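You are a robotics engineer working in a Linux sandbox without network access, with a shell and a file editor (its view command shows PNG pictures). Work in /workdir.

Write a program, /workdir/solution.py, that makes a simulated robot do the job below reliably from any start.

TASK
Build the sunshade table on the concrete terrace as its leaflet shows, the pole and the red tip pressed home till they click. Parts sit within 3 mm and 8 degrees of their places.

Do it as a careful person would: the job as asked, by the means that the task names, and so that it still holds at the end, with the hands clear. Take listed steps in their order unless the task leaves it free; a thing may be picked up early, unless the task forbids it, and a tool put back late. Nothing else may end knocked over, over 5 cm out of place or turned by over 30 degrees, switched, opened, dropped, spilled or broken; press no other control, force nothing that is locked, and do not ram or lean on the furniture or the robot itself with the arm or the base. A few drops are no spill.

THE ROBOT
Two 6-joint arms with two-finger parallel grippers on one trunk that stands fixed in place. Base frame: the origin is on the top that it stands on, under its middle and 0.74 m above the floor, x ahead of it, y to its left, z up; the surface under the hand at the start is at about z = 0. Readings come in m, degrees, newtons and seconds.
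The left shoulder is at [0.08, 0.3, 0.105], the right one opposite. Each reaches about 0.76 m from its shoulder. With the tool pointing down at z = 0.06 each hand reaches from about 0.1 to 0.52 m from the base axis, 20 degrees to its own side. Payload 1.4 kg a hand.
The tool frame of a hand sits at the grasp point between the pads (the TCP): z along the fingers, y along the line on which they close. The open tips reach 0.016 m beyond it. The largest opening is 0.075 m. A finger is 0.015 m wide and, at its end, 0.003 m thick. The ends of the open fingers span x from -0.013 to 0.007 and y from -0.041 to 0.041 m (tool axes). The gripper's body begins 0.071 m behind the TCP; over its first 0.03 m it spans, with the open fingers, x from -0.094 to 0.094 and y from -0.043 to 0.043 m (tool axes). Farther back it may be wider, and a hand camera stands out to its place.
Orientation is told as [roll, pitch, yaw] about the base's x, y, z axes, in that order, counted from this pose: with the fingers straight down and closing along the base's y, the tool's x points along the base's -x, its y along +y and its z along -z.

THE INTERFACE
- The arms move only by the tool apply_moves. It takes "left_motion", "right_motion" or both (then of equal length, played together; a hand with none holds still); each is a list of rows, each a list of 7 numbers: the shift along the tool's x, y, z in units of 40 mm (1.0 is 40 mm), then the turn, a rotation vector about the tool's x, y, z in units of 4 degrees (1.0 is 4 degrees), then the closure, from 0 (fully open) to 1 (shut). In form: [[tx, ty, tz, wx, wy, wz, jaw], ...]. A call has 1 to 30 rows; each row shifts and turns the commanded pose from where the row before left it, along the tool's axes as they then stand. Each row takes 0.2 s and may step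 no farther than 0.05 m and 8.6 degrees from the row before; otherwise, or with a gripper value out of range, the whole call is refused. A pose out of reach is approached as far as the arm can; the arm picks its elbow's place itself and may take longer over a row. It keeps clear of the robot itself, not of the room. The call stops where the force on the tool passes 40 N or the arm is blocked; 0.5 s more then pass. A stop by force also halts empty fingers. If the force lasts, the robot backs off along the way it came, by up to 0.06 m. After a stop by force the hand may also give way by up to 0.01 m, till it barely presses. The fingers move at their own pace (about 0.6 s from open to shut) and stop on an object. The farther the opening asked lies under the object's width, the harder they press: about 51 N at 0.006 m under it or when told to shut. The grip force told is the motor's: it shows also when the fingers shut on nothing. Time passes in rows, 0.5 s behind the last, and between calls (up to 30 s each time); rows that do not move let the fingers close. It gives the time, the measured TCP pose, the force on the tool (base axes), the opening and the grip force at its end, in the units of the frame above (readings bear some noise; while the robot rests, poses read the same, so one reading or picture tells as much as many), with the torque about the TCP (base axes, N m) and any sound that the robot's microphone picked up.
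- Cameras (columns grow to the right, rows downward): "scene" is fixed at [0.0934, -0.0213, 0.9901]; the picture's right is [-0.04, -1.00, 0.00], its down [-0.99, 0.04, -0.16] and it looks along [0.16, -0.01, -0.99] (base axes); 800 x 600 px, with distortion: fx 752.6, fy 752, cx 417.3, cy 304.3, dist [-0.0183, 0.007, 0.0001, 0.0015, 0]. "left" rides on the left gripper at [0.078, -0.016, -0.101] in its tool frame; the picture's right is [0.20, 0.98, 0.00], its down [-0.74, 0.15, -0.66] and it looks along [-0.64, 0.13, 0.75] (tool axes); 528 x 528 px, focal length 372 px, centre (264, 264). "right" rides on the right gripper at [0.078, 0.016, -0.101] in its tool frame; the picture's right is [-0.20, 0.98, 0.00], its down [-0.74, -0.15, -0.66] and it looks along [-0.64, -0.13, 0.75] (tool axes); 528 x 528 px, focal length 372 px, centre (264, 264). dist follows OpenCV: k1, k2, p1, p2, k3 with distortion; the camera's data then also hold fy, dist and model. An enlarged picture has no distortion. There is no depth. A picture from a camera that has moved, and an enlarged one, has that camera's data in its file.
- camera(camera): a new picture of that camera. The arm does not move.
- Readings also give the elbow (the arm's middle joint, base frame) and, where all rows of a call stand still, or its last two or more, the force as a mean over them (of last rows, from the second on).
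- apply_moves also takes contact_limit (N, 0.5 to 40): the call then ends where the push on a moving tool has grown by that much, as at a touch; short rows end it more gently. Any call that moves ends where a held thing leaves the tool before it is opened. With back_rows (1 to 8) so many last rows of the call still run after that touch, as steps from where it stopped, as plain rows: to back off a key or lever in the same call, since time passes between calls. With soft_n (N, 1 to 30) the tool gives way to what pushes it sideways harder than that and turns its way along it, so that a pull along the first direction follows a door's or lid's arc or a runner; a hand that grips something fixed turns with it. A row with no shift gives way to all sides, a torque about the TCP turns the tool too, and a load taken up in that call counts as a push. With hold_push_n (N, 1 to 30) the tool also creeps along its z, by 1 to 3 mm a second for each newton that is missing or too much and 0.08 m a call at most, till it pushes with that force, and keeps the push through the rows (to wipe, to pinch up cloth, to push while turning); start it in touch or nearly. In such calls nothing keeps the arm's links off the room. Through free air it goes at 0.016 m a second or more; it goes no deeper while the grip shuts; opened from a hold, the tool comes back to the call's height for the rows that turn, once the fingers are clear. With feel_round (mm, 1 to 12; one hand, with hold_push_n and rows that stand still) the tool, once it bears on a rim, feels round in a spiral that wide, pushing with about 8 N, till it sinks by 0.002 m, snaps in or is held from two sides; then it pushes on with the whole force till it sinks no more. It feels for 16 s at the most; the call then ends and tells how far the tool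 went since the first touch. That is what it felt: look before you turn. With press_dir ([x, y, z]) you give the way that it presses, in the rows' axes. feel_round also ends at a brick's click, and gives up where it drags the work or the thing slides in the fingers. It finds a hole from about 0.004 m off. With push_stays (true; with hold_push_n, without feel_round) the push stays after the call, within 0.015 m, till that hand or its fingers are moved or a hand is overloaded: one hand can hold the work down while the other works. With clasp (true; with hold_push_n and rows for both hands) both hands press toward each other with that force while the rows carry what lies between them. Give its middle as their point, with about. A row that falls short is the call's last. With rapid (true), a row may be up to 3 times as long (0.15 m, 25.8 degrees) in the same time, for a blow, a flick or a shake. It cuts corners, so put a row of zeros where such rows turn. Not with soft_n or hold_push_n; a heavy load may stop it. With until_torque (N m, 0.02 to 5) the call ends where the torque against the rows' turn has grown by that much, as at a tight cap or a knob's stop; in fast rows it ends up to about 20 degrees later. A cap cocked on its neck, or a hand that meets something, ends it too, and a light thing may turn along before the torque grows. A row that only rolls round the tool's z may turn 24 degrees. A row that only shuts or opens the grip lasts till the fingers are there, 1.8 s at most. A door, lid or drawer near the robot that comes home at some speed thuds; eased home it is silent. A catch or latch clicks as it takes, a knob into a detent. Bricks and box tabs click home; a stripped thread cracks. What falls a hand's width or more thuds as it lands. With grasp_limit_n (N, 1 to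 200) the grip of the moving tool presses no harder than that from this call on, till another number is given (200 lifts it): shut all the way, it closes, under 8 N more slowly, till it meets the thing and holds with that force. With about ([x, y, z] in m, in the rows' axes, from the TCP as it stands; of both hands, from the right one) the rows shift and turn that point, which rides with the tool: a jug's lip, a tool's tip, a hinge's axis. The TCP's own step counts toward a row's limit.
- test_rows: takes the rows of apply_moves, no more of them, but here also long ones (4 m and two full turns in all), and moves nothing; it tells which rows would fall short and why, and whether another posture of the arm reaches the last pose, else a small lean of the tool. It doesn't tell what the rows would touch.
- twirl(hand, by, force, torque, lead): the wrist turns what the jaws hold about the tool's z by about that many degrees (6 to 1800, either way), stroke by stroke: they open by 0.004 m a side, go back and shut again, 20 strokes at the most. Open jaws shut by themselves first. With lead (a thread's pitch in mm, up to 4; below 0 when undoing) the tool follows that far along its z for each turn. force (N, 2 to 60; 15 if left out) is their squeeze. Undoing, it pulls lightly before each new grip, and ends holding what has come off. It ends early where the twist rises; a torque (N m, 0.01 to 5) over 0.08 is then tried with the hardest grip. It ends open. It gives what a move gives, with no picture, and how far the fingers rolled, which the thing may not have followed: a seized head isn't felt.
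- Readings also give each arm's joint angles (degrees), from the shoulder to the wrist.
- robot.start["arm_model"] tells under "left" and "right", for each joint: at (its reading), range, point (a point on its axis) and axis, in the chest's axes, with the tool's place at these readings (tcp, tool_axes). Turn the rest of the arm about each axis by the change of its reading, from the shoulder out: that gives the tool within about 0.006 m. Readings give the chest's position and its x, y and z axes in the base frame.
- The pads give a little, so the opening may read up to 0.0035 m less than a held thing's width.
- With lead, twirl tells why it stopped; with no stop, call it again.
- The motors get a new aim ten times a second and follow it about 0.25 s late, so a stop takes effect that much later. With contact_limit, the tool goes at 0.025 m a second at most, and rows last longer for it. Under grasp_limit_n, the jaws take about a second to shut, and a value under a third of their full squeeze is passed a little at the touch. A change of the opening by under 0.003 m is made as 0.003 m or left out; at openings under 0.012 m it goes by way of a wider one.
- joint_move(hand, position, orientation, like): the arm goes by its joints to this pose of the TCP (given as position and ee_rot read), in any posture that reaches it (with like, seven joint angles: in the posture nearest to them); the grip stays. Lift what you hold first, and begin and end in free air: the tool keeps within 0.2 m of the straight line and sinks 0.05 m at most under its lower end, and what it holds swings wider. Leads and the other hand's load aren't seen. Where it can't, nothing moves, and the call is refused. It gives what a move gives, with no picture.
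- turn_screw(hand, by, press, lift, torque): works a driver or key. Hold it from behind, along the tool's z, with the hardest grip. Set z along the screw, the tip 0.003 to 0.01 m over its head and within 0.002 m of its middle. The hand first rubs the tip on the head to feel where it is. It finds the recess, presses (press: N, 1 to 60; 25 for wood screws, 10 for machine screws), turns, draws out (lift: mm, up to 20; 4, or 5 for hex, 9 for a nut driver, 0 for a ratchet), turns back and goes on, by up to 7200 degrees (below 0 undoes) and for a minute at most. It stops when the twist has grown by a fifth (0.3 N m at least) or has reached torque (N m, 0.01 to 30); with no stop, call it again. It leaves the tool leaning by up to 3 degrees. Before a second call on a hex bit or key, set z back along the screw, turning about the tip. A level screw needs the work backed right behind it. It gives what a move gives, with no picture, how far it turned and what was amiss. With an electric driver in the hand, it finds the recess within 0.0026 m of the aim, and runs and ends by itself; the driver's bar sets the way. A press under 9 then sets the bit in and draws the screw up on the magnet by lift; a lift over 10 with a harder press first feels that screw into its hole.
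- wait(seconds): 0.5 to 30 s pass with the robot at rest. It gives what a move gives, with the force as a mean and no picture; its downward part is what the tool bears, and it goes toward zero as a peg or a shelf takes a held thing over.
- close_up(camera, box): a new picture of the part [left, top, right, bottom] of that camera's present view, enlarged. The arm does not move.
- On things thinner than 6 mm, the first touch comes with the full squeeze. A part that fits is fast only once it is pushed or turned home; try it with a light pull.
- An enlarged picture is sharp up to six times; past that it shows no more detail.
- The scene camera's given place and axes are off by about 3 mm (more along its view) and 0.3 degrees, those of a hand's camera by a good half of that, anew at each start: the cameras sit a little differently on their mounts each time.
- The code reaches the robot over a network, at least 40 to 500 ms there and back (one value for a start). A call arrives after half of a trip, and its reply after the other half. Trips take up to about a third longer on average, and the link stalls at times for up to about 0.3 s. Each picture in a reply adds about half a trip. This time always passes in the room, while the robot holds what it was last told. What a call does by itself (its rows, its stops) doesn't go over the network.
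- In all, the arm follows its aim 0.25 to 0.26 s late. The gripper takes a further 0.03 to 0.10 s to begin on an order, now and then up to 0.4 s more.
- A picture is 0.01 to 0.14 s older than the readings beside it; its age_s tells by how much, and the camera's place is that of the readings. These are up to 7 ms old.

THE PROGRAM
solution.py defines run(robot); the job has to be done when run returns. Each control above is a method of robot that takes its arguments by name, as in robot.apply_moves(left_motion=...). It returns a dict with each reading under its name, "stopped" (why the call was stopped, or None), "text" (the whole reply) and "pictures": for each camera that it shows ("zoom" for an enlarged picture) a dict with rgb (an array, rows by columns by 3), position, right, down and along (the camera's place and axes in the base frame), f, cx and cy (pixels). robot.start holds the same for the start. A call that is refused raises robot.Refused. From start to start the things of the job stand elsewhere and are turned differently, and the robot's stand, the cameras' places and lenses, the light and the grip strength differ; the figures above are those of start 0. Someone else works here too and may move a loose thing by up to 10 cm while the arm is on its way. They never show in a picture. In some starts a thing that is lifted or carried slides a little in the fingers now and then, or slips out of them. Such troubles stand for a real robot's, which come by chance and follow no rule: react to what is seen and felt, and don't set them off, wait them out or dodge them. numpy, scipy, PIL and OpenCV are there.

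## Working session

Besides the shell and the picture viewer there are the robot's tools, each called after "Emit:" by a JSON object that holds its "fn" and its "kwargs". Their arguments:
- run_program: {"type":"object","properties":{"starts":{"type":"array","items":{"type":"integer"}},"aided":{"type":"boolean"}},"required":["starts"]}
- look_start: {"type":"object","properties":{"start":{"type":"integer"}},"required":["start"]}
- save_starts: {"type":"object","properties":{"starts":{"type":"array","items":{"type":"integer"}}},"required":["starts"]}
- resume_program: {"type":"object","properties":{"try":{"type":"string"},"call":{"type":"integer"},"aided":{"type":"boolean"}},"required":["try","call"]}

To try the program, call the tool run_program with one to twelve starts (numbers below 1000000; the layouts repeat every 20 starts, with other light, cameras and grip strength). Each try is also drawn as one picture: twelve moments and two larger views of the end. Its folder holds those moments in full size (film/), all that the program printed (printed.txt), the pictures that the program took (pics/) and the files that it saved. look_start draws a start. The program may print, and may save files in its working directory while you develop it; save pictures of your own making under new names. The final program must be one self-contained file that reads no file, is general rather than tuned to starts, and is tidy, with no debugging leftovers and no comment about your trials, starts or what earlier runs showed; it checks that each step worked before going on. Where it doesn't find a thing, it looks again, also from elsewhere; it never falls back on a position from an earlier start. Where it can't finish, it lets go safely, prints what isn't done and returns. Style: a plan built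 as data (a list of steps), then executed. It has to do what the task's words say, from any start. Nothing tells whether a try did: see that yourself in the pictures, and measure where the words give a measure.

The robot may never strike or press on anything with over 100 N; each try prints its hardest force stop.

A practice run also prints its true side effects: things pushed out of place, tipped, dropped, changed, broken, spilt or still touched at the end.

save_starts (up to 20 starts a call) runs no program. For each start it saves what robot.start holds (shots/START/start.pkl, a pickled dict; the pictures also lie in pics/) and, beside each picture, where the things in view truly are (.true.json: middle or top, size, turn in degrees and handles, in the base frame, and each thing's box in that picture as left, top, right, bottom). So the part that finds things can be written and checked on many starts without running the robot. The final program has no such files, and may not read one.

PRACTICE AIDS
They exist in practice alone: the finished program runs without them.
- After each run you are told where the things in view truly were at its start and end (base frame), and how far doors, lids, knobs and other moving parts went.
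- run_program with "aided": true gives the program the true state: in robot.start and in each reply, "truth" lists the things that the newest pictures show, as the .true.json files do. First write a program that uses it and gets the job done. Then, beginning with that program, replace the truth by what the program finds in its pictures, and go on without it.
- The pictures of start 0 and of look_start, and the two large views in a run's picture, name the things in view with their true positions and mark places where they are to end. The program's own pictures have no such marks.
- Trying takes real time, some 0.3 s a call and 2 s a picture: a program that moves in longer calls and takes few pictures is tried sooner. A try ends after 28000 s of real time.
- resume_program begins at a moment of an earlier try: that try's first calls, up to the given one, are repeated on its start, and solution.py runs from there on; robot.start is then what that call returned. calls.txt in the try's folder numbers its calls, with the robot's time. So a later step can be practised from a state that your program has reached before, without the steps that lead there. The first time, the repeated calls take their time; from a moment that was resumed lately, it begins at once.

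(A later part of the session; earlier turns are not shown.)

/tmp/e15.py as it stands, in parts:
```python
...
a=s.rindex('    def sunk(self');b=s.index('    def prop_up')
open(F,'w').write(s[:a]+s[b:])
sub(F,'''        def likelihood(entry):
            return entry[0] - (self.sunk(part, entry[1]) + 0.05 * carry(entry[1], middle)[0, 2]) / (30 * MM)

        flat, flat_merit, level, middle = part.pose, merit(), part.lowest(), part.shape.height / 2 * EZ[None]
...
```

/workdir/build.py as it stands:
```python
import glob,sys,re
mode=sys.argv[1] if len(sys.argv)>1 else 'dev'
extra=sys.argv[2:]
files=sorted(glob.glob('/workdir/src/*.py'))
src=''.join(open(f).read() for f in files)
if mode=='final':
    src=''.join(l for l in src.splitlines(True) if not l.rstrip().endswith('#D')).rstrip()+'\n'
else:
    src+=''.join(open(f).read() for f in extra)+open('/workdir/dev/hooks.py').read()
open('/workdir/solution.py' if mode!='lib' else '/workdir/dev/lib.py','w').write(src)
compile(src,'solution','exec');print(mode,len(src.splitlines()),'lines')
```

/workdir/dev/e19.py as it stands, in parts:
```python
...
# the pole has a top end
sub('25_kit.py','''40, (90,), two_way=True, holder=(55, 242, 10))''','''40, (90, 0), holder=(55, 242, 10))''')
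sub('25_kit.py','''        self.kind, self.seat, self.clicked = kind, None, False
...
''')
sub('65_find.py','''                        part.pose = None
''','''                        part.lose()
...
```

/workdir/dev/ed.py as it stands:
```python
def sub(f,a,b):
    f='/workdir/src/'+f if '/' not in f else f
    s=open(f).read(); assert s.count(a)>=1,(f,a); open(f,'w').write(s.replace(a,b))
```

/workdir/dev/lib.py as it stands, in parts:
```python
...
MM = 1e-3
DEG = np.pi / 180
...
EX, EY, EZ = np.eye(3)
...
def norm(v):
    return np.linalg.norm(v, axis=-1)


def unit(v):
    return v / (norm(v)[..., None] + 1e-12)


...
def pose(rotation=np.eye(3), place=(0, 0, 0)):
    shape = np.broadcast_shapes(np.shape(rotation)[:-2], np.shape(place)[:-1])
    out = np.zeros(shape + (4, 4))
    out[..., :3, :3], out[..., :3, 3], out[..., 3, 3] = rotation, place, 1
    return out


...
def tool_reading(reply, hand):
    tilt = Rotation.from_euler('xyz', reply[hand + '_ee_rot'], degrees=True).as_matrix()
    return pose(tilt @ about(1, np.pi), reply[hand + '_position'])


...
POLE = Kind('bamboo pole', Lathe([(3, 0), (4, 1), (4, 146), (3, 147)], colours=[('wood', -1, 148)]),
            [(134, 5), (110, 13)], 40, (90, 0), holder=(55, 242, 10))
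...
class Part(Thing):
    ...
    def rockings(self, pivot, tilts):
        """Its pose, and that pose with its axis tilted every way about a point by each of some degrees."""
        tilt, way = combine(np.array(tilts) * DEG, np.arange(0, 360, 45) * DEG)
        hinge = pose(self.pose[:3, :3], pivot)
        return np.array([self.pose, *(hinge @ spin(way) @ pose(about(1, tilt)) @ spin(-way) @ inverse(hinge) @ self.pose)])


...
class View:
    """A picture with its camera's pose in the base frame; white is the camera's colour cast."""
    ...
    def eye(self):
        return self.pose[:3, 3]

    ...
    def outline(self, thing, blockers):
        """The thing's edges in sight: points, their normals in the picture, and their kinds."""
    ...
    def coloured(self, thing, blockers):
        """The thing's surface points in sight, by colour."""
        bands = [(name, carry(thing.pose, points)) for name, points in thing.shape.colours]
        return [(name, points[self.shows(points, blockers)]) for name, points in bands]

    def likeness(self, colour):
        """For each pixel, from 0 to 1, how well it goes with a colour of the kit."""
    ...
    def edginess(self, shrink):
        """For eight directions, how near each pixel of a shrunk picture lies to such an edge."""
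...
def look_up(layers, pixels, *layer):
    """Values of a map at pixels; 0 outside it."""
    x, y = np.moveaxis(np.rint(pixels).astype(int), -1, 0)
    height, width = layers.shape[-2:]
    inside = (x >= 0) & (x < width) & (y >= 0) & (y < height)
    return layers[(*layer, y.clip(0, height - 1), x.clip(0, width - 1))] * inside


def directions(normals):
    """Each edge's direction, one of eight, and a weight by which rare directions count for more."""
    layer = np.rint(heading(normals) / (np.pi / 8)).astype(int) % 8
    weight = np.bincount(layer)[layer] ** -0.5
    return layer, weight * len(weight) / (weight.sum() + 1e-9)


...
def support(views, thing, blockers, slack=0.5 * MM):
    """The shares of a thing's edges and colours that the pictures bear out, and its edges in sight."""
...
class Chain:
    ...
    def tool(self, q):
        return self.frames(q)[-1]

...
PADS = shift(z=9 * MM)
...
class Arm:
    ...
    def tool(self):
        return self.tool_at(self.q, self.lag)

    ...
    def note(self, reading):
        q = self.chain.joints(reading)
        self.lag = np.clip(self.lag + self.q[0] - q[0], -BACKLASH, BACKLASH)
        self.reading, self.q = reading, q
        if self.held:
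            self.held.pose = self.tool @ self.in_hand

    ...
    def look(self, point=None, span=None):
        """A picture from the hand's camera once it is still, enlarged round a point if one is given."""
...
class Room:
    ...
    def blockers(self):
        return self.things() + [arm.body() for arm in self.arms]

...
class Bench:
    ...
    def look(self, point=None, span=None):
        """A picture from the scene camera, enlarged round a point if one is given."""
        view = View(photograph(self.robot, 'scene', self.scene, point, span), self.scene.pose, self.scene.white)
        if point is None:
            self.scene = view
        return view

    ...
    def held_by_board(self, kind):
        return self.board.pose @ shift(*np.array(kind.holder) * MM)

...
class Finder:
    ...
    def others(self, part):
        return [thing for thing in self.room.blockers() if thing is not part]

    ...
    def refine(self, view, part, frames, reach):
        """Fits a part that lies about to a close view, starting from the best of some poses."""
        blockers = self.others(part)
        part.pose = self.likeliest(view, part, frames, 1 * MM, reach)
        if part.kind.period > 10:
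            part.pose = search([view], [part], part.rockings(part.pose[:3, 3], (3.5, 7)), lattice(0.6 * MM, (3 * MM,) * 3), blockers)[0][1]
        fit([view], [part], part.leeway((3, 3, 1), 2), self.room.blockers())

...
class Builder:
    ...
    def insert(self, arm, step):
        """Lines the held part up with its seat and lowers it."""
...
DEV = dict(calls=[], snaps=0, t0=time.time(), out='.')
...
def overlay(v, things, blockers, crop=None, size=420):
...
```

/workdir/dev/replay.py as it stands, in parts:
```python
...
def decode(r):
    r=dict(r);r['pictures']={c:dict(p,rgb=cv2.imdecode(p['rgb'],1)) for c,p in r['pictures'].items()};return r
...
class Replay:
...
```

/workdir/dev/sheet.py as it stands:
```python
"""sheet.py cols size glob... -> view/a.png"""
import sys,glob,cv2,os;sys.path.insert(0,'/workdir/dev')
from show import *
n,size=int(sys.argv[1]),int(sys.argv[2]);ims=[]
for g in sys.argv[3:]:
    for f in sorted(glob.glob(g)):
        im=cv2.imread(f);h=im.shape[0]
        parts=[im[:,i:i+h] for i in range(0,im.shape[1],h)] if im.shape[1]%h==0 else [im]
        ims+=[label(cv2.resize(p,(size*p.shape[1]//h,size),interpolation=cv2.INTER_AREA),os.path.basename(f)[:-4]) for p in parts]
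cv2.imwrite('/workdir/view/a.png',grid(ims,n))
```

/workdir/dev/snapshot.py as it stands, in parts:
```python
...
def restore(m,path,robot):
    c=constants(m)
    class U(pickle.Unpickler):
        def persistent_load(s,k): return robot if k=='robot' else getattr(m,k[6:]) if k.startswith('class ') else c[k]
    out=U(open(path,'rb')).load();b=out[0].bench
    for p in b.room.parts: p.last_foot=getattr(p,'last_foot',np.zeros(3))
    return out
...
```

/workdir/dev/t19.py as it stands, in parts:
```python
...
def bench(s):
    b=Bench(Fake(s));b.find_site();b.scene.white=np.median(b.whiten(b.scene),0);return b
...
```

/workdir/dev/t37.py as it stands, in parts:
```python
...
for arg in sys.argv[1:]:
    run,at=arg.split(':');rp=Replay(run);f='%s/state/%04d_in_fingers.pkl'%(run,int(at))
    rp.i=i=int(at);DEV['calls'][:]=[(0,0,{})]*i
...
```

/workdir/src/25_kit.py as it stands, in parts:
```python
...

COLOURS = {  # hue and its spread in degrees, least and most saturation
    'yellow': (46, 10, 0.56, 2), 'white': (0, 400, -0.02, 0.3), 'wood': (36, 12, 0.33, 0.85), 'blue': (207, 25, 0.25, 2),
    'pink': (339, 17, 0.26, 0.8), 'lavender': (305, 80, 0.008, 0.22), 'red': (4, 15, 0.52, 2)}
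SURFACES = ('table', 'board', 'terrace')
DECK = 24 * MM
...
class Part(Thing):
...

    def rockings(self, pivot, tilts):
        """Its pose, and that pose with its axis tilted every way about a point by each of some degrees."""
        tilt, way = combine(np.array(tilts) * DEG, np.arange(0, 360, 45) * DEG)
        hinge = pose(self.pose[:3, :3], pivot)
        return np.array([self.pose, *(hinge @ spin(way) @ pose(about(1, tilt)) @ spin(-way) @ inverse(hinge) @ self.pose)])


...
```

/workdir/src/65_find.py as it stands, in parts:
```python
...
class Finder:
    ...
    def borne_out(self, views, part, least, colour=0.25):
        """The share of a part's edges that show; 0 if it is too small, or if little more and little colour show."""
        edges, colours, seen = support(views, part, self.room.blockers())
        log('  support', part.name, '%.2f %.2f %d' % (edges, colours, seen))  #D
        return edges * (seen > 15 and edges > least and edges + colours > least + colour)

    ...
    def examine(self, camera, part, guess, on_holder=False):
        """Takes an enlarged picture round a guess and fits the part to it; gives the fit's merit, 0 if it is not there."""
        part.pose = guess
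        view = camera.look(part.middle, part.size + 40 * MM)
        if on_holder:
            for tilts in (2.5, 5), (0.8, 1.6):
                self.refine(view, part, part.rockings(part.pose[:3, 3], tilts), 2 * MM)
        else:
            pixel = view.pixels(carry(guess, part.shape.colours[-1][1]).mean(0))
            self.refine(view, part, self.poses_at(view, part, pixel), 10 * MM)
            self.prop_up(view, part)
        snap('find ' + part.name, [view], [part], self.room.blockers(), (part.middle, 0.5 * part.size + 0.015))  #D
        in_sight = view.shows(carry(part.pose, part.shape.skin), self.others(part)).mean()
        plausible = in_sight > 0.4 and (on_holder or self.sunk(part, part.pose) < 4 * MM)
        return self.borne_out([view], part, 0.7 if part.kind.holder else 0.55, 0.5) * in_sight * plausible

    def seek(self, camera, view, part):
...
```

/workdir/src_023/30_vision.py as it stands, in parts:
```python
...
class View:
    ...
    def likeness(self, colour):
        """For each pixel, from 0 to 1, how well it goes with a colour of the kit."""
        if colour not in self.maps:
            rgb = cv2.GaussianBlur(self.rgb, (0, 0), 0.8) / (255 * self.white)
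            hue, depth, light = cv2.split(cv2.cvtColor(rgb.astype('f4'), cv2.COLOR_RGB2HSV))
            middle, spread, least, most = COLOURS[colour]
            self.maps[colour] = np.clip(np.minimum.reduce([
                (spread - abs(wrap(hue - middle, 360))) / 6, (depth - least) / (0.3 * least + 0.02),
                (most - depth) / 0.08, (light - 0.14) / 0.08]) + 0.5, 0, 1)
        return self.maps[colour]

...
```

View /workdir/view/a.png

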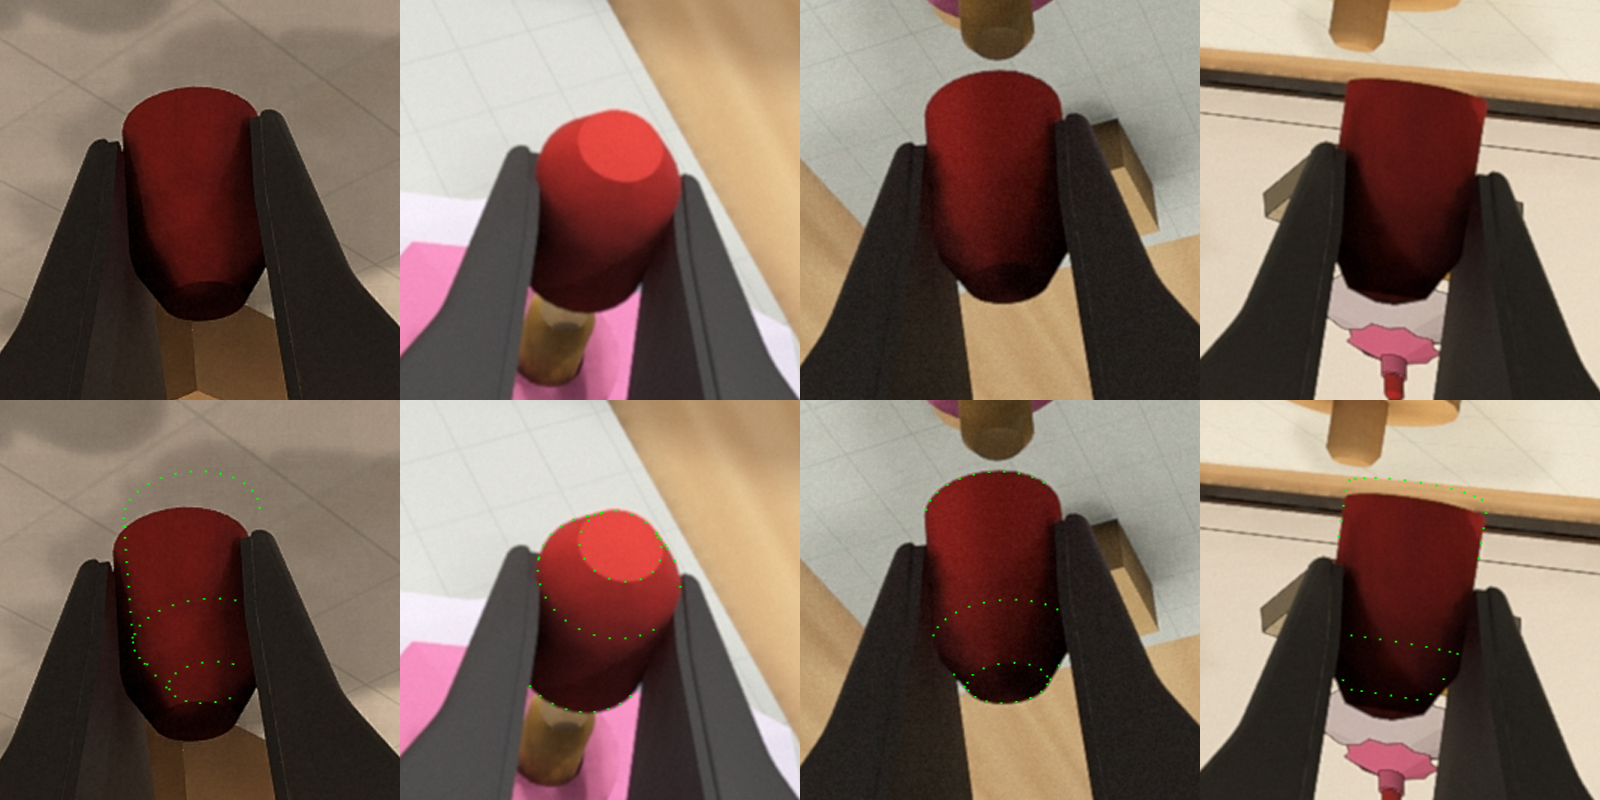

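```bash
cd /workdir && cat > dev/t38.py <<'EOF'
import sys,glob,os;sys.path.insert(0,'dev')
import lib,snapshot
from lib import *
from replay import Replay,End
lib.log=lambda *a:None;lib.snap=lambda *a:None
np.set_printoptions(precision=2)
ims=[]
for arg in sys.argv[1:]:
    run,at=arg.split(':');rp=Replay(run);f='%s/state/%04d_in_fingers.pkl'%(run,int(at))
    rp.i=i=int(at);DEV['calls'][:]=[(0,0,{})]*i
    b,(arm,)=snapshot.restore(lib,f,rp);p=arm.held
    v=arm.look(p.middle,p.size+50*MM);bl=b.finder.others(p);pads=arm.tool@PADS
    ims.append(overlay(v,[p],b.room.blockers(),(p.middle,0.02),400))
    aside = unit(np.cross(pads[:3, 1], pads[:3, 3] - v.eye));axes = np.c_[aside, pads[:3, 1], np.cross(aside, pads[:3, 1])]
    moves=np.arange(-4,5)[:,None]*MM*aside
    shrink = int(np.clip(MM * v.focal / norm(p.middle - v.eye) / 1.6, 1, 6));print('shrink',shrink,'px/mm',MM * v.focal / norm(p.middle - v.eye))
    points, normals, thin = v.outline(p, [p]+bl)
    layer, weight = directions(normals)
    pixels = (v.pixels(points + moves[:, None]) + 0.5) / shrink - 0.5
    print('edge',look_up(v.edginess(shrink), pixels, layer) @ weight/(12+len(points)))
    for colour, points in v.coloured(p, [p]+bl):
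        print('col ',0.5 * look_up(v.likeness(colour), v.pixels(points + moves[:, None])).sum(1)/(12+len(points)))
    print(support([v],p,b.room.blockers()))
    e=v.edginess(shrink).max(0);c=(v.pixels(p.middle)/shrink).astype(int);r=int(0.02*v.focal/norm(p.middle-v.eye)/shrink)
    e=cv2.resize((e.clip(0,1)*255).astype('u1')[max(c[1]-r,0):c[1]+r,max(c[0]-r,0):c[0]+r],(400,400));ims.append(np.dstack([e]*3))
cv2.imwrite('view/a.png',np.vstack([np.hstack(ims[0::2]),np.hstack(ims[1::2])]))
EOF
python3 dev/t38.py runs/022_start15:1233 runs/021_start18:1075 runs/021_start14:915 runs/022_start15:1190
```

```text
shrink 4 px/mm 6.689408213936903
edge [0.13 0.19 0.32 0.33 0.27 0.23 0.21 0.2  0.17]
col  [0.13 0.14 0.15 0.17 0.17 0.27 0.32 0.32 0.31]
(np.float64(0.4710750433907656), np.float64(0.4092095217534474), 55)
shrink 4 px/mm 6.706648237342691
edge [0.05 0.08 0.2  0.41 0.54 0.43 0.25 0.19 0.17]
col  [0.31 0.33 0.35 0.36 0.37 0.33 0.29 0.19 0.17]
(np.float64(0.9396187073049097), np.float64(0.8524342028299967), 53)
shrink 4 px/mm 6.704727545299502
edge [0.03 0.02 0.04 0.17 0.29 0.2  0.14 0.14 0.15]
col  [0.14 0.15 0.16 0.19 0.2  0.2  0.2  0.29 0.33]
(np.float64(0.8757562757511524), np.float64(0.4661610708995299), 42)
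shrink 4 px/mm 6.6941935611074666
edge [0.13 0.17 0.18 0.25 0.37 0.33 0.27 0.19 0.08]
col  [0.09 0.1  0.12 0.12 0.15 0.19 0.12 0.14 0.16]
(np.float64(0.863593099907186), np.float64(0.3581413016869472), 34)
```

View /workdir/view/a.png

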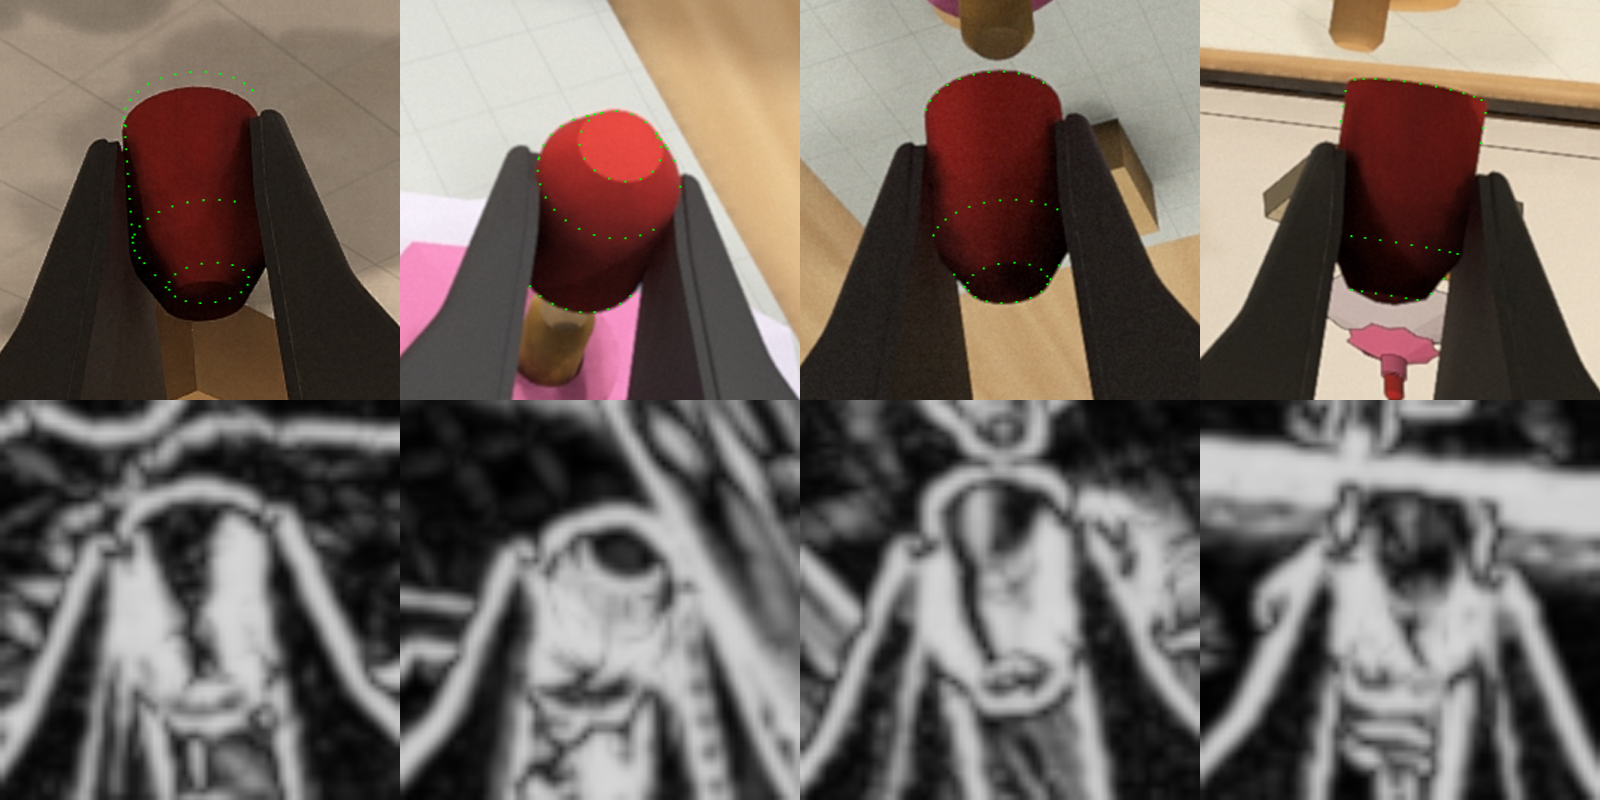

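```bash
cd /workdir && python3 dev/t29.py runs/021_start{1,2,5,6,8,12,14,15,17,18,19} runs/022_start{0,6,15} runs/020_start{1,3,4,9,10,11} > /tmp/t29_a.txt 2>&1; cat > /tmp/e4.py <<'EOF'
import sys;sys.path.insert(0,'/workdir/dev')
from ed import sub
sub('25_kit.py',"""COLOURS = {  # hue and its spread in degrees, least and most saturation
    'yellow': (46, 10, 0.56, 2), 'white': (0, 400, -0.02, 0.3), 'wood': (36, 12, 0.33, 0.85), 'blue': (207, 25, 0.25, 2),
    'pink': (339, 17, 0.26, 0.8), 'lavender': (305, 80, 0.008, 0.22), 'red': (4, 15, 0.52, 2)}
""","""COLOURS = {  # hue and its spread in degrees, least and most saturation, least brightness
    'yellow': (46, 10, 0.56, 2, 0.14), 'white': (0, 400, -0.02, 0.3, 0.14), 'wood': (36, 12, 0.33, 0.85, 0.14),
    'blue': (207, 25, 0.25, 2, 0.14), 'pink': (339, 17, 0.26, 0.8, 0.14), 'lavender': (305, 80, 0.008, 0.22, 0.14),
    'red': (4, 15, 0.52, 2, 0.04)}
""")
sub('30_vision.py',"middle, spread, least, most = COLOURS[colour]","middle, spread, least, most, dimmest = COLOURS[colour]")
sub('30_vision.py',"(light - 0.14) / 0.08]","(light - dimmest) / (0.6 * dimmest)]")
EOF
python3 /tmp/e4.py; python3 build.py lib; python3 dev/t38.py runs/022_start15:1233 runs/021_start18:1075 runs/021_start14:915 runs/022_start15:1190;  python3 dev/t29.py runs/021_start{1,2,5,6,8,12,14,15,17,18,19} runs/022_start{0,6,15} runs/020_start{1,3,4,9,10,11} > /tmp/t29_b.txt 2>&1; diff /tmp/t29_a.txt /tmp/t29_b.txt; cat /tmp/snap.log
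```

```text
lib 2234 lines
shrink 4 px/mm 6.689408213936903
edge [0.13 0.19 0.32 0.33 0.27 0.23 0.21 0.2  0.17]
col  [0.2  0.22 0.37 0.39 0.37 0.37 0.36 0.34 0.34]
(np.float64(0.4710750433907656), np.float64(0.8736667879990169), 55)
shrink 4 px/mm 6.706648237342691
edge [0.05 0.08 0.2  0.41 0.54 0.43 0.25 0.19 0.17]
col  [0.34 0.36 0.39 0.39 0.4  0.36 0.31 0.21 0.19]
(np.float64(0.9396187073049097), np.float64(0.9394987384478252), 53)
shrink 4 px/mm 6.704727545299502
edge [0.03 0.02 0.04 0.17 0.29 0.2  0.14 0.14 0.15]
col  [0.18 0.18 0.21 0.27 0.4  0.41 0.39 0.39 0.37]
(np.float64(0.8757562757511524), np.float64(0.9386303623517355), 42)
shrink 4 px/mm 6.6941935611074666
edge [0.13 0.17 0.18 0.25 0.37 0.33 0.27 0.19 0.08]
col  [0.16 0.17 0.17 0.2  0.22 0.4  0.34 0.35 0.37]
(np.float64(0.863593099907186), np.float64(0.5214143060720884), 34)
2c2
< _start1 669 red tip prior 0.2 fit 0.1 true 2.0 change [-0.2  0.   0.2] [-0.1 -0.   0.1] eye z 0.08 sup 0.87
---
> _start1 669 red tip prior 0.2 fit 0.1 true 2.0 change [-0.2  0.   0.3] [-0.1 -0.   0.1] eye z 0.08 sup 0.86
14c14
< _start8 717 red tip prior 0.4 fit 0.8 true 2.0 change [-0.   0.  -0.1] [-0.2  0.   0.3] eye z 0.12 sup 0.89
---
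> _start8 717 red tip prior 0.4 fit 2.5 true 2.0 change [ 0.1  0.  -0.3] [-0.1  2.4  0.1] eye z 0.08 sup 0.88
17c17
< start12 743 red tip prior 0.6 fit 0.5 true 0.0 change [ 0.9  0.3 -1.2] [ 0.1  0.  -0. ] eye z 0.57 sup 0.90
---
> start12 743 red tip prior 0.6 fit 0.5 true 0.0 change [ 0.8  0.2 -1.1] [ 0.2  0.  -0.1] eye z 0.57 sup 0.90
45c45
< start19 828 red tip prior 0.3 fit 0.4 true 1.0 change [0. 0. 0.] [ 0. -0. -0.] eye z 0.12 sup 0.91
---
> start19 828 red tip prior 0.3 fit 0.4 true 1.0 change [-0.  0.  0.] [ 0. -0. -0.] eye z 0.12 sup 0.91
48,49c48,49
< start15 1190 red tip prior 0.5 fit 5.6 true 1.0 change [ 0.1  0.  -0.2] [ 0.1  5.2 -0.1] eye z 0.07 sup 0.90
< start15 1233 red tip prior 0.5 fit 12.6 true 1.0 change [-0.3 -0.6  0. ] [  0.7 -12.1  -0.2] eye z 0.74 sup 0.70
---
> start15 1190 red tip prior 0.5 fit 7.1 true 1.0 change [ 0.2  0.  -0.3] [ 0.1  6.6 -0.1] eye z 0.04 sup 0.88
> start15 1233 red tip prior 0.5 fit 0.7 true 1.0 change [-0.7 -0.4 -1.8] [-0.4  0.   0.2] eye z 0.58 sup 0.91
69,70c69,70
< start11 892 red tip prior 0.6 fit 0.8 true 1.0 change [-0.2  0.1  0.4] [-0.1 -0.   0.1] eye z 0.10 sup 0.82
< start11 990 red tip prior 0.1 fit 12.2 true 16.0 change [-1.7  0.2  2.5] [ -0.1 -12.4   0.1] eye z 0.22 sup 0.86
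---
> start11 892 red tip prior 0.6 fit 0.7 true 1.0 change [-0.2  0.1  0.4] [-0.1 -0.   0.1] eye z 0.10 sup 0.82
> start11 990 red tip prior 0.1 fit 11.6 true 16.0 change [-3.1  0.5  4.6] [ -0.  -11.8   0.1] eye z 0.21 sup 0.86
```

```bash
cd /workdir && sleep 200; cat /tmp/snap.log; ls runs/023_start31/state | head -20; grep -n "pole" runs/023_start31/log.txt | head -20
```

```text
0060_attempt.pkl
0086_before_grip.pkl
0089_attempt.pkl
0095_before_grip.pkl
0109_in_fingers.pkl
0110_insert.pkl
0112_in_fingers.pkl
0112_line_up.pkl
0126_measure.pkl
0139_measure.pkl
0140_attempt.pkl
0149_before_grip.pkl
0161_in_fingers.pkl
0165_in_fingers.pkl
0199_before_grip.pkl
0214_in_fingers.pkl
0215_insert.pkl
0217_in_fingers.pkl
0217_line_up.pkl
0238_measure.pkl
52:[75 59s]   support bamboo pole 0.27 0.55 204
54:[76 126s]   support bamboo pole 0.72 0.95 147
56:[77 129s]   support bamboo pole 0.74 0.96 147
58:[78 132s]   support bamboo pole 0.32 0.87 149
60:[79 135s]   support bamboo pole 0.30 0.93 179
61:[79 135s]   at bamboo pole [ 80.9 199.5  10.1] tilt 91.3 err [ 28.  -37.5 -73.9] true tilt 5
156:[254 202s] ===== pole into the terrace
216:[312 247s] plan bamboo pole None inf
217:[312 252s] plan bamboo pole None inf
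218:[312 259s] plan bamboo pole left 153.1
222:[316 273s]   support bamboo pole 0.12 0.88 133
223:[316 273s] TROUBLE the bamboo pole is no longer where it was
224:[318 273s] ===== pole into the terrace
227:[325 277s]   support bamboo pole 0.04 0.99 203
229:[326 338s]   support bamboo pole 0.50 0.27 140
231:[327 340s]   support bamboo pole 0.35 0.89 152
233:[328 343s]   support bamboo pole 0.40 1.00 222
235:[329 346s]   support bamboo pole 0.78 1.00 40
236:[329 346s]   MISSING bamboo pole
239:[334 350s]   support bamboo pole 0.03 0.99 203
```

```bash
cd /workdir && sed -i 's/    for p in b.room.parts: p.last_foot=getattr(p,.last_foot.,np.zeros(3))/&\n    b.room.haunts=getattr(b.room,"haunts",{});b.stand=[t for t in b.room.fixed if t.name=="stand"][0]/' dev/snapshot.py && rm -rf view/snap && SNAP=1 python3 dev/t33.py runs/023_start31:0060 2>&1 | grep -i "pole\|table top\| s$"; python3 dev/sheet.py 3 420 'view/snap/*pole*' 'view/snap/*table*'
```

```text
[61]   support round table top 0.99 0.98 101
[61]   at round table top [ 49.8 150.3  15.4] tilt 0.1 
[61]   support bamboo pole 0.57 0.83 203
[61]   support bamboo pole 0.05 0.42 154
[61]   support bamboo pole 0.13 0.40 156
[61]   support bamboo pole 0.32 0.87 149
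[61]   support bamboo pole 0.30 0.93 179
[61]   MISSING bamboo pole
94 s
```

View /workdir/view/a.png

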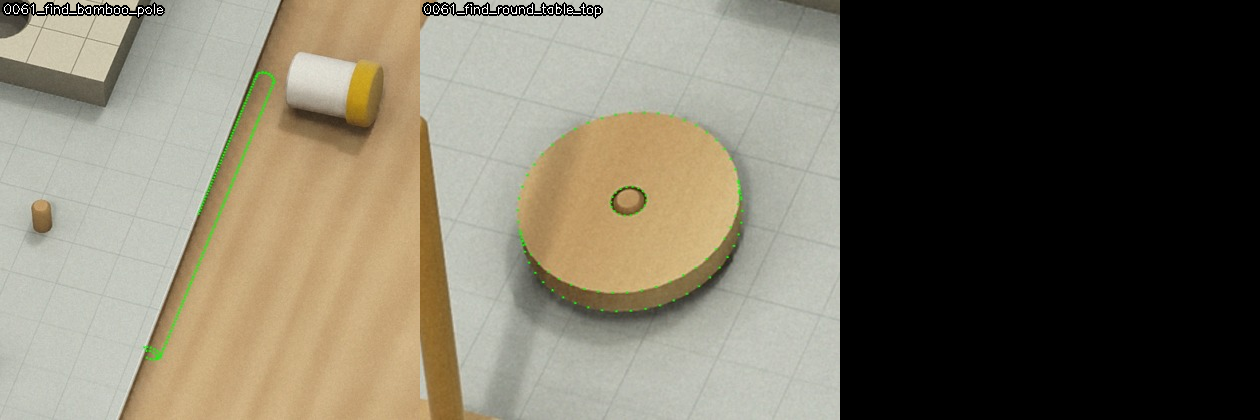

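```bash
cd /workdir && cat > dev/t39.py <<'EOF'
import sys,glob,os,time;sys.path.insert(0,'dev')
import lib,snapshot
from lib import *
from replay import *
DEV['out']='view';lib.snap=lambda *a:None
run='runs/023_start31';rp=Replay(run);f=run+'/state/0060_attempt.pkl'
b,_=snapshot.restore(lib,f,rp)
p=b.room.parts[2];rp.i=74;print(rp.calls[74][:2])
pic=decode(rp.calls[74][2])['pictures']['zoom'];v=View(pic,b.bench.scene.pose,b.bench.scene.white)
for k in range(60,74):
    if rp.calls[k][0]=='apply_moves':
        for a in b.room.arms: a.drift=np.eye(4);a.note(tool_reading(rp.calls[k][2],a.hand))
p.pose=b.bench.held_by_board(POLE);ims=[]
def show():
    print(p.pose[:3,3]/MM,p.pose[:3,2]/DEG,support([v],p,b.room.blockers()));ims.append(overlay(v,[p,b.bench.stand],b.room.blockers(),(p.middle,0.06),600))
show()
for tilts in (2.5, 5), (0.8, 1.6):
    b.finder.refine(v, p, p.rockings(p.pose[:3, 3], tilts), 2 * MM);show()
print([t for t in rp.calls[74][2]['truth'] if 'pole' in t['name']],p.middle)
cv2.imwrite('view/a.png',np.hstack(ims))
EOF
python3 dev/t39.py
```

```text
('close_up', {'camera': 'scene', 'box': [158, 380, 336, 513]})
[384.4 263.5  10. ] [-0.   0.  57.3] (np.float64(0.15810356135121004), np.float64(0.4646522394484944), 202)
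[385.  263.1  10. ] [-3.9 -0.9 57.2] (np.float64(0.6111449986305965), np.float64(0.8197705867508102), 203)
[385.1 263.   10. ] [-3.6 -1.4 57.2] (np.float64(0.5684959158507283), np.float64(0.825802965060113), 203)
[{'name': 'bamboo pole', 'centre': [0.383, 0.257, 0.084], 'size': [0.008, 0.008, 0.147], 'yaw': 92.0, 'tilt': 5, 'foot_top_z': [0.01, 0.157]}] [0.4 0.3 0.1]
```

View /workdir/view/a.png

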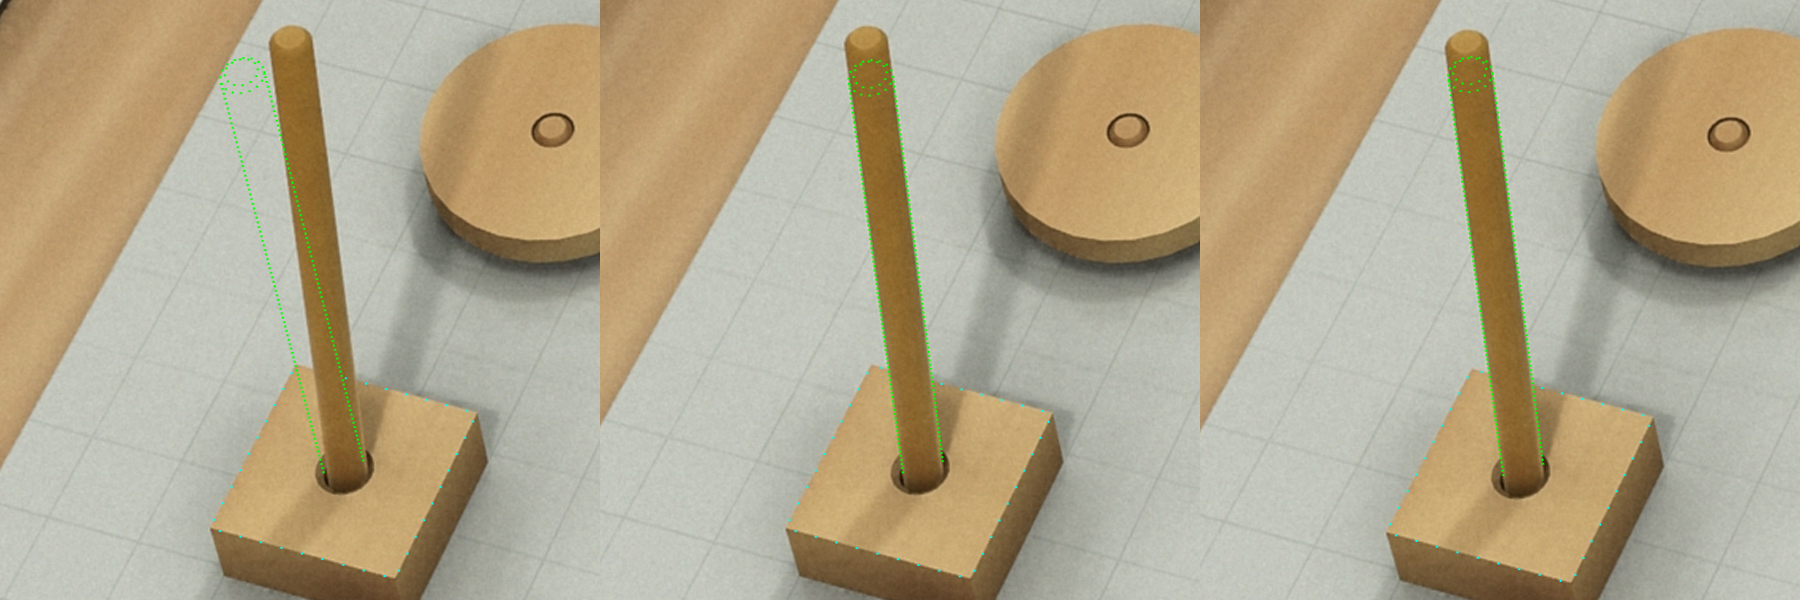

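```bash
cd /workdir && cat > /tmp/e5.py <<'EOF'
import sys;sys.path.insert(0,'/workdir/dev')
from ed import sub
sub('25_kit.py',"def rockings(self, pivot, tilts):","def rockings(self, pivot, tilts, ways=8):")
sub('25_kit.py',"np.arange(0, 360, 45) * DEG)","np.arange(ways) * 2 * np.pi / ways)")
sub('65_find.py',"""            for tilts in (2.5, 5), (0.8, 1.6):
                self.refine(view, part, part.rockings(part.pose[:3, 3], tilts), 2 * MM)
""","""            leans = np.arange(0.7, 6.5, 0.7) if part.kind is POLE else ()
            self.refine(view, part, part.rockings(guess[:3, 3], leans, 36), 2 * MM)
""")
sub('/workdir/dev/t39.py',"""for tilts in (2.5, 5), (0.8, 1.6):
    b.finder.refine(v, p, p.rockings(p.pose[:3, 3], tilts), 2 * MM);show()""","""t=time.time();b.finder.refine(v, p, p.rockings(p.pose[:3, 3], np.arange(0.7, 6.5, 0.7),36), 2 * MM);show();print(time.time()-t)""")
EOF
python3 /tmp/e5.py; python3 build.py lib; python3 dev/t39.py; for r in 021_start1 021_start5 021_start12 022_start0; do python3 dev/t33.py runs/$r 2>&1 | grep -i "pole\|table top\|tip\| s$"; done; cat /tmp/snap.log
```

```text
lib 2234 lines
('close_up', {'camera': 'scene', 'box': [158, 380, 336, 513]})
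[384.4 263.5  10. ] [-0.   0.  57.3] (np.float64(0.15810356135121004), np.float64(0.4646522394484944), 202)
[386.3 261.1  10. ] [-2.5 -3.3 57.1] (np.float64(0.6531039265196587), np.float64(0.7885779112813964), 203)
3.471315622329712
[{'name': 'bamboo pole', 'centre': [0.383, 0.257, 0.084], 'size': [0.008, 0.008, 0.147], 'yaw': 92.0, 'tilt': 5, 'foot_top_z': [0.01, 0.157]}] [0.4 0.3 0.1]
[70]   support round table top 1.00 0.97 100
[70]   at round table top [ 49.9 149.9  15.2] tilt 0.4 
[70]   support red tip 0.74 0.71 61
[70]   at red tip [-89.3 258.5  13. ] tilt 90.2 
[70]   support bamboo pole 0.82 0.95 202
[70]   at bamboo pole [ 54.7 241.8  83.4] tilt 0.8 
14 s
[65]   support round table top 0.96 0.98 101
[65]   at round table top [ 50.1 150.   15.1] tilt 0.2 
[65]   support red tip 0.82 0.85 80
[65]   at red tip [-93.6 -61.6  13. ] tilt 89.1 
[65]   support bamboo pole 0.90 0.98 202
[65]   at bamboo pole [ 55.  242.1  83.5] tilt 0.8 
18 s
[68]   support round table top 0.98 0.99 90
[68]   at round table top [ 50.  150.   15.1] tilt 0.6 
[68]   support red tip 0.78 0.74 57
[68]   at red tip [-79.8 221.   13. ] tilt 88.8 
[68]   support bamboo pole 0.83 0.96 202
[68]   at bamboo pole [ 55.  242.1  83.4] tilt 0.2 
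18 s
[85]   support round table top 0.99 0.99 100
[85]   at round table top [ 50.  150.   15.3] tilt 0.3 
[85]   support red tip 0.80 0.78 92
[85]   at red tip [-89.4 242.5  12.9] tilt 90.6 
[85]   support bamboo pole 0.80 0.78 202
[85]   at bamboo pole [ 54.8 241.8  83.4] tilt 0.8 
16 s
```

View /workdir/view/a.png

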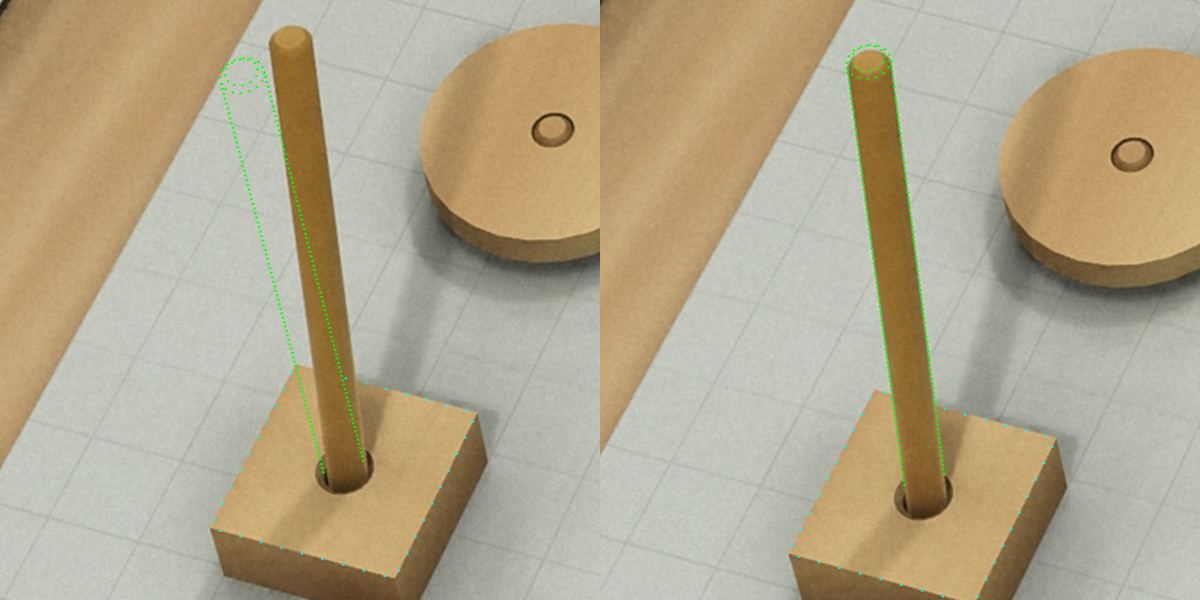

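```bash
cd /workdir && cat > /tmp/e6.py <<'EOF'
import sys;sys.path.insert(0,'/workdir/dev')
from ed import sub
sub('65_find.py',"part.rockings(guess[:3, 3], leans, 36), 2 * MM)","part.rockings(guess[:3, 3] + 7 * MM * EZ, leans, 36), 1 * MM)")
sub('65_find.py',"""        return self.borne_out([view], part, 0.7 if part.kind.holder else 0.55, 0.5) * in_sight * plausible
""","""        least = 0.7 if part.kind.holder and not on_holder else 0.55  # the wooden parts look much like the table
        return self.borne_out([view], part, least, 0.5) * in_sight * plausible
""")
sub('/workdir/dev/t39.py',"p.rockings(p.pose[:3, 3], np.arange(0.7, 6.5, 0.7),36), 2 * MM)","p.rockings(p.pose[:3, 3]+7*MM*EZ, np.arange(0.7, 6.5, 0.7),36), 1 * MM)")
EOF
python3 /tmp/e6.py; python3 build.py lib; python3 dev/t39.py; pkill -f snapshot.py; python3 build.py dev
```

```text
lib 2235 lines
('close_up', {'camera': 'scene', 'box': [158, 380, 336, 513]})
[384.4 263.5  10. ] [-0.   0.  57.3] (np.float64(0.15810356135121004), np.float64(0.4646522394484944), 202)
[383.9 265.1  10. ] [-1.5 -4.8 57.1] (np.float64(0.6945949382564564), np.float64(0.7917416255388942), 203)
4.239497900009155
[{'name': 'bamboo pole', 'centre': [0.383, 0.257, 0.084], 'size': [0.008, 0.008, 0.147], 'yaw': 92.0, 'tilt': 5, 'foot_top_z': [0.01, 0.157]}] [0.4 0.3 0.1]
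dev 2235 lines
```

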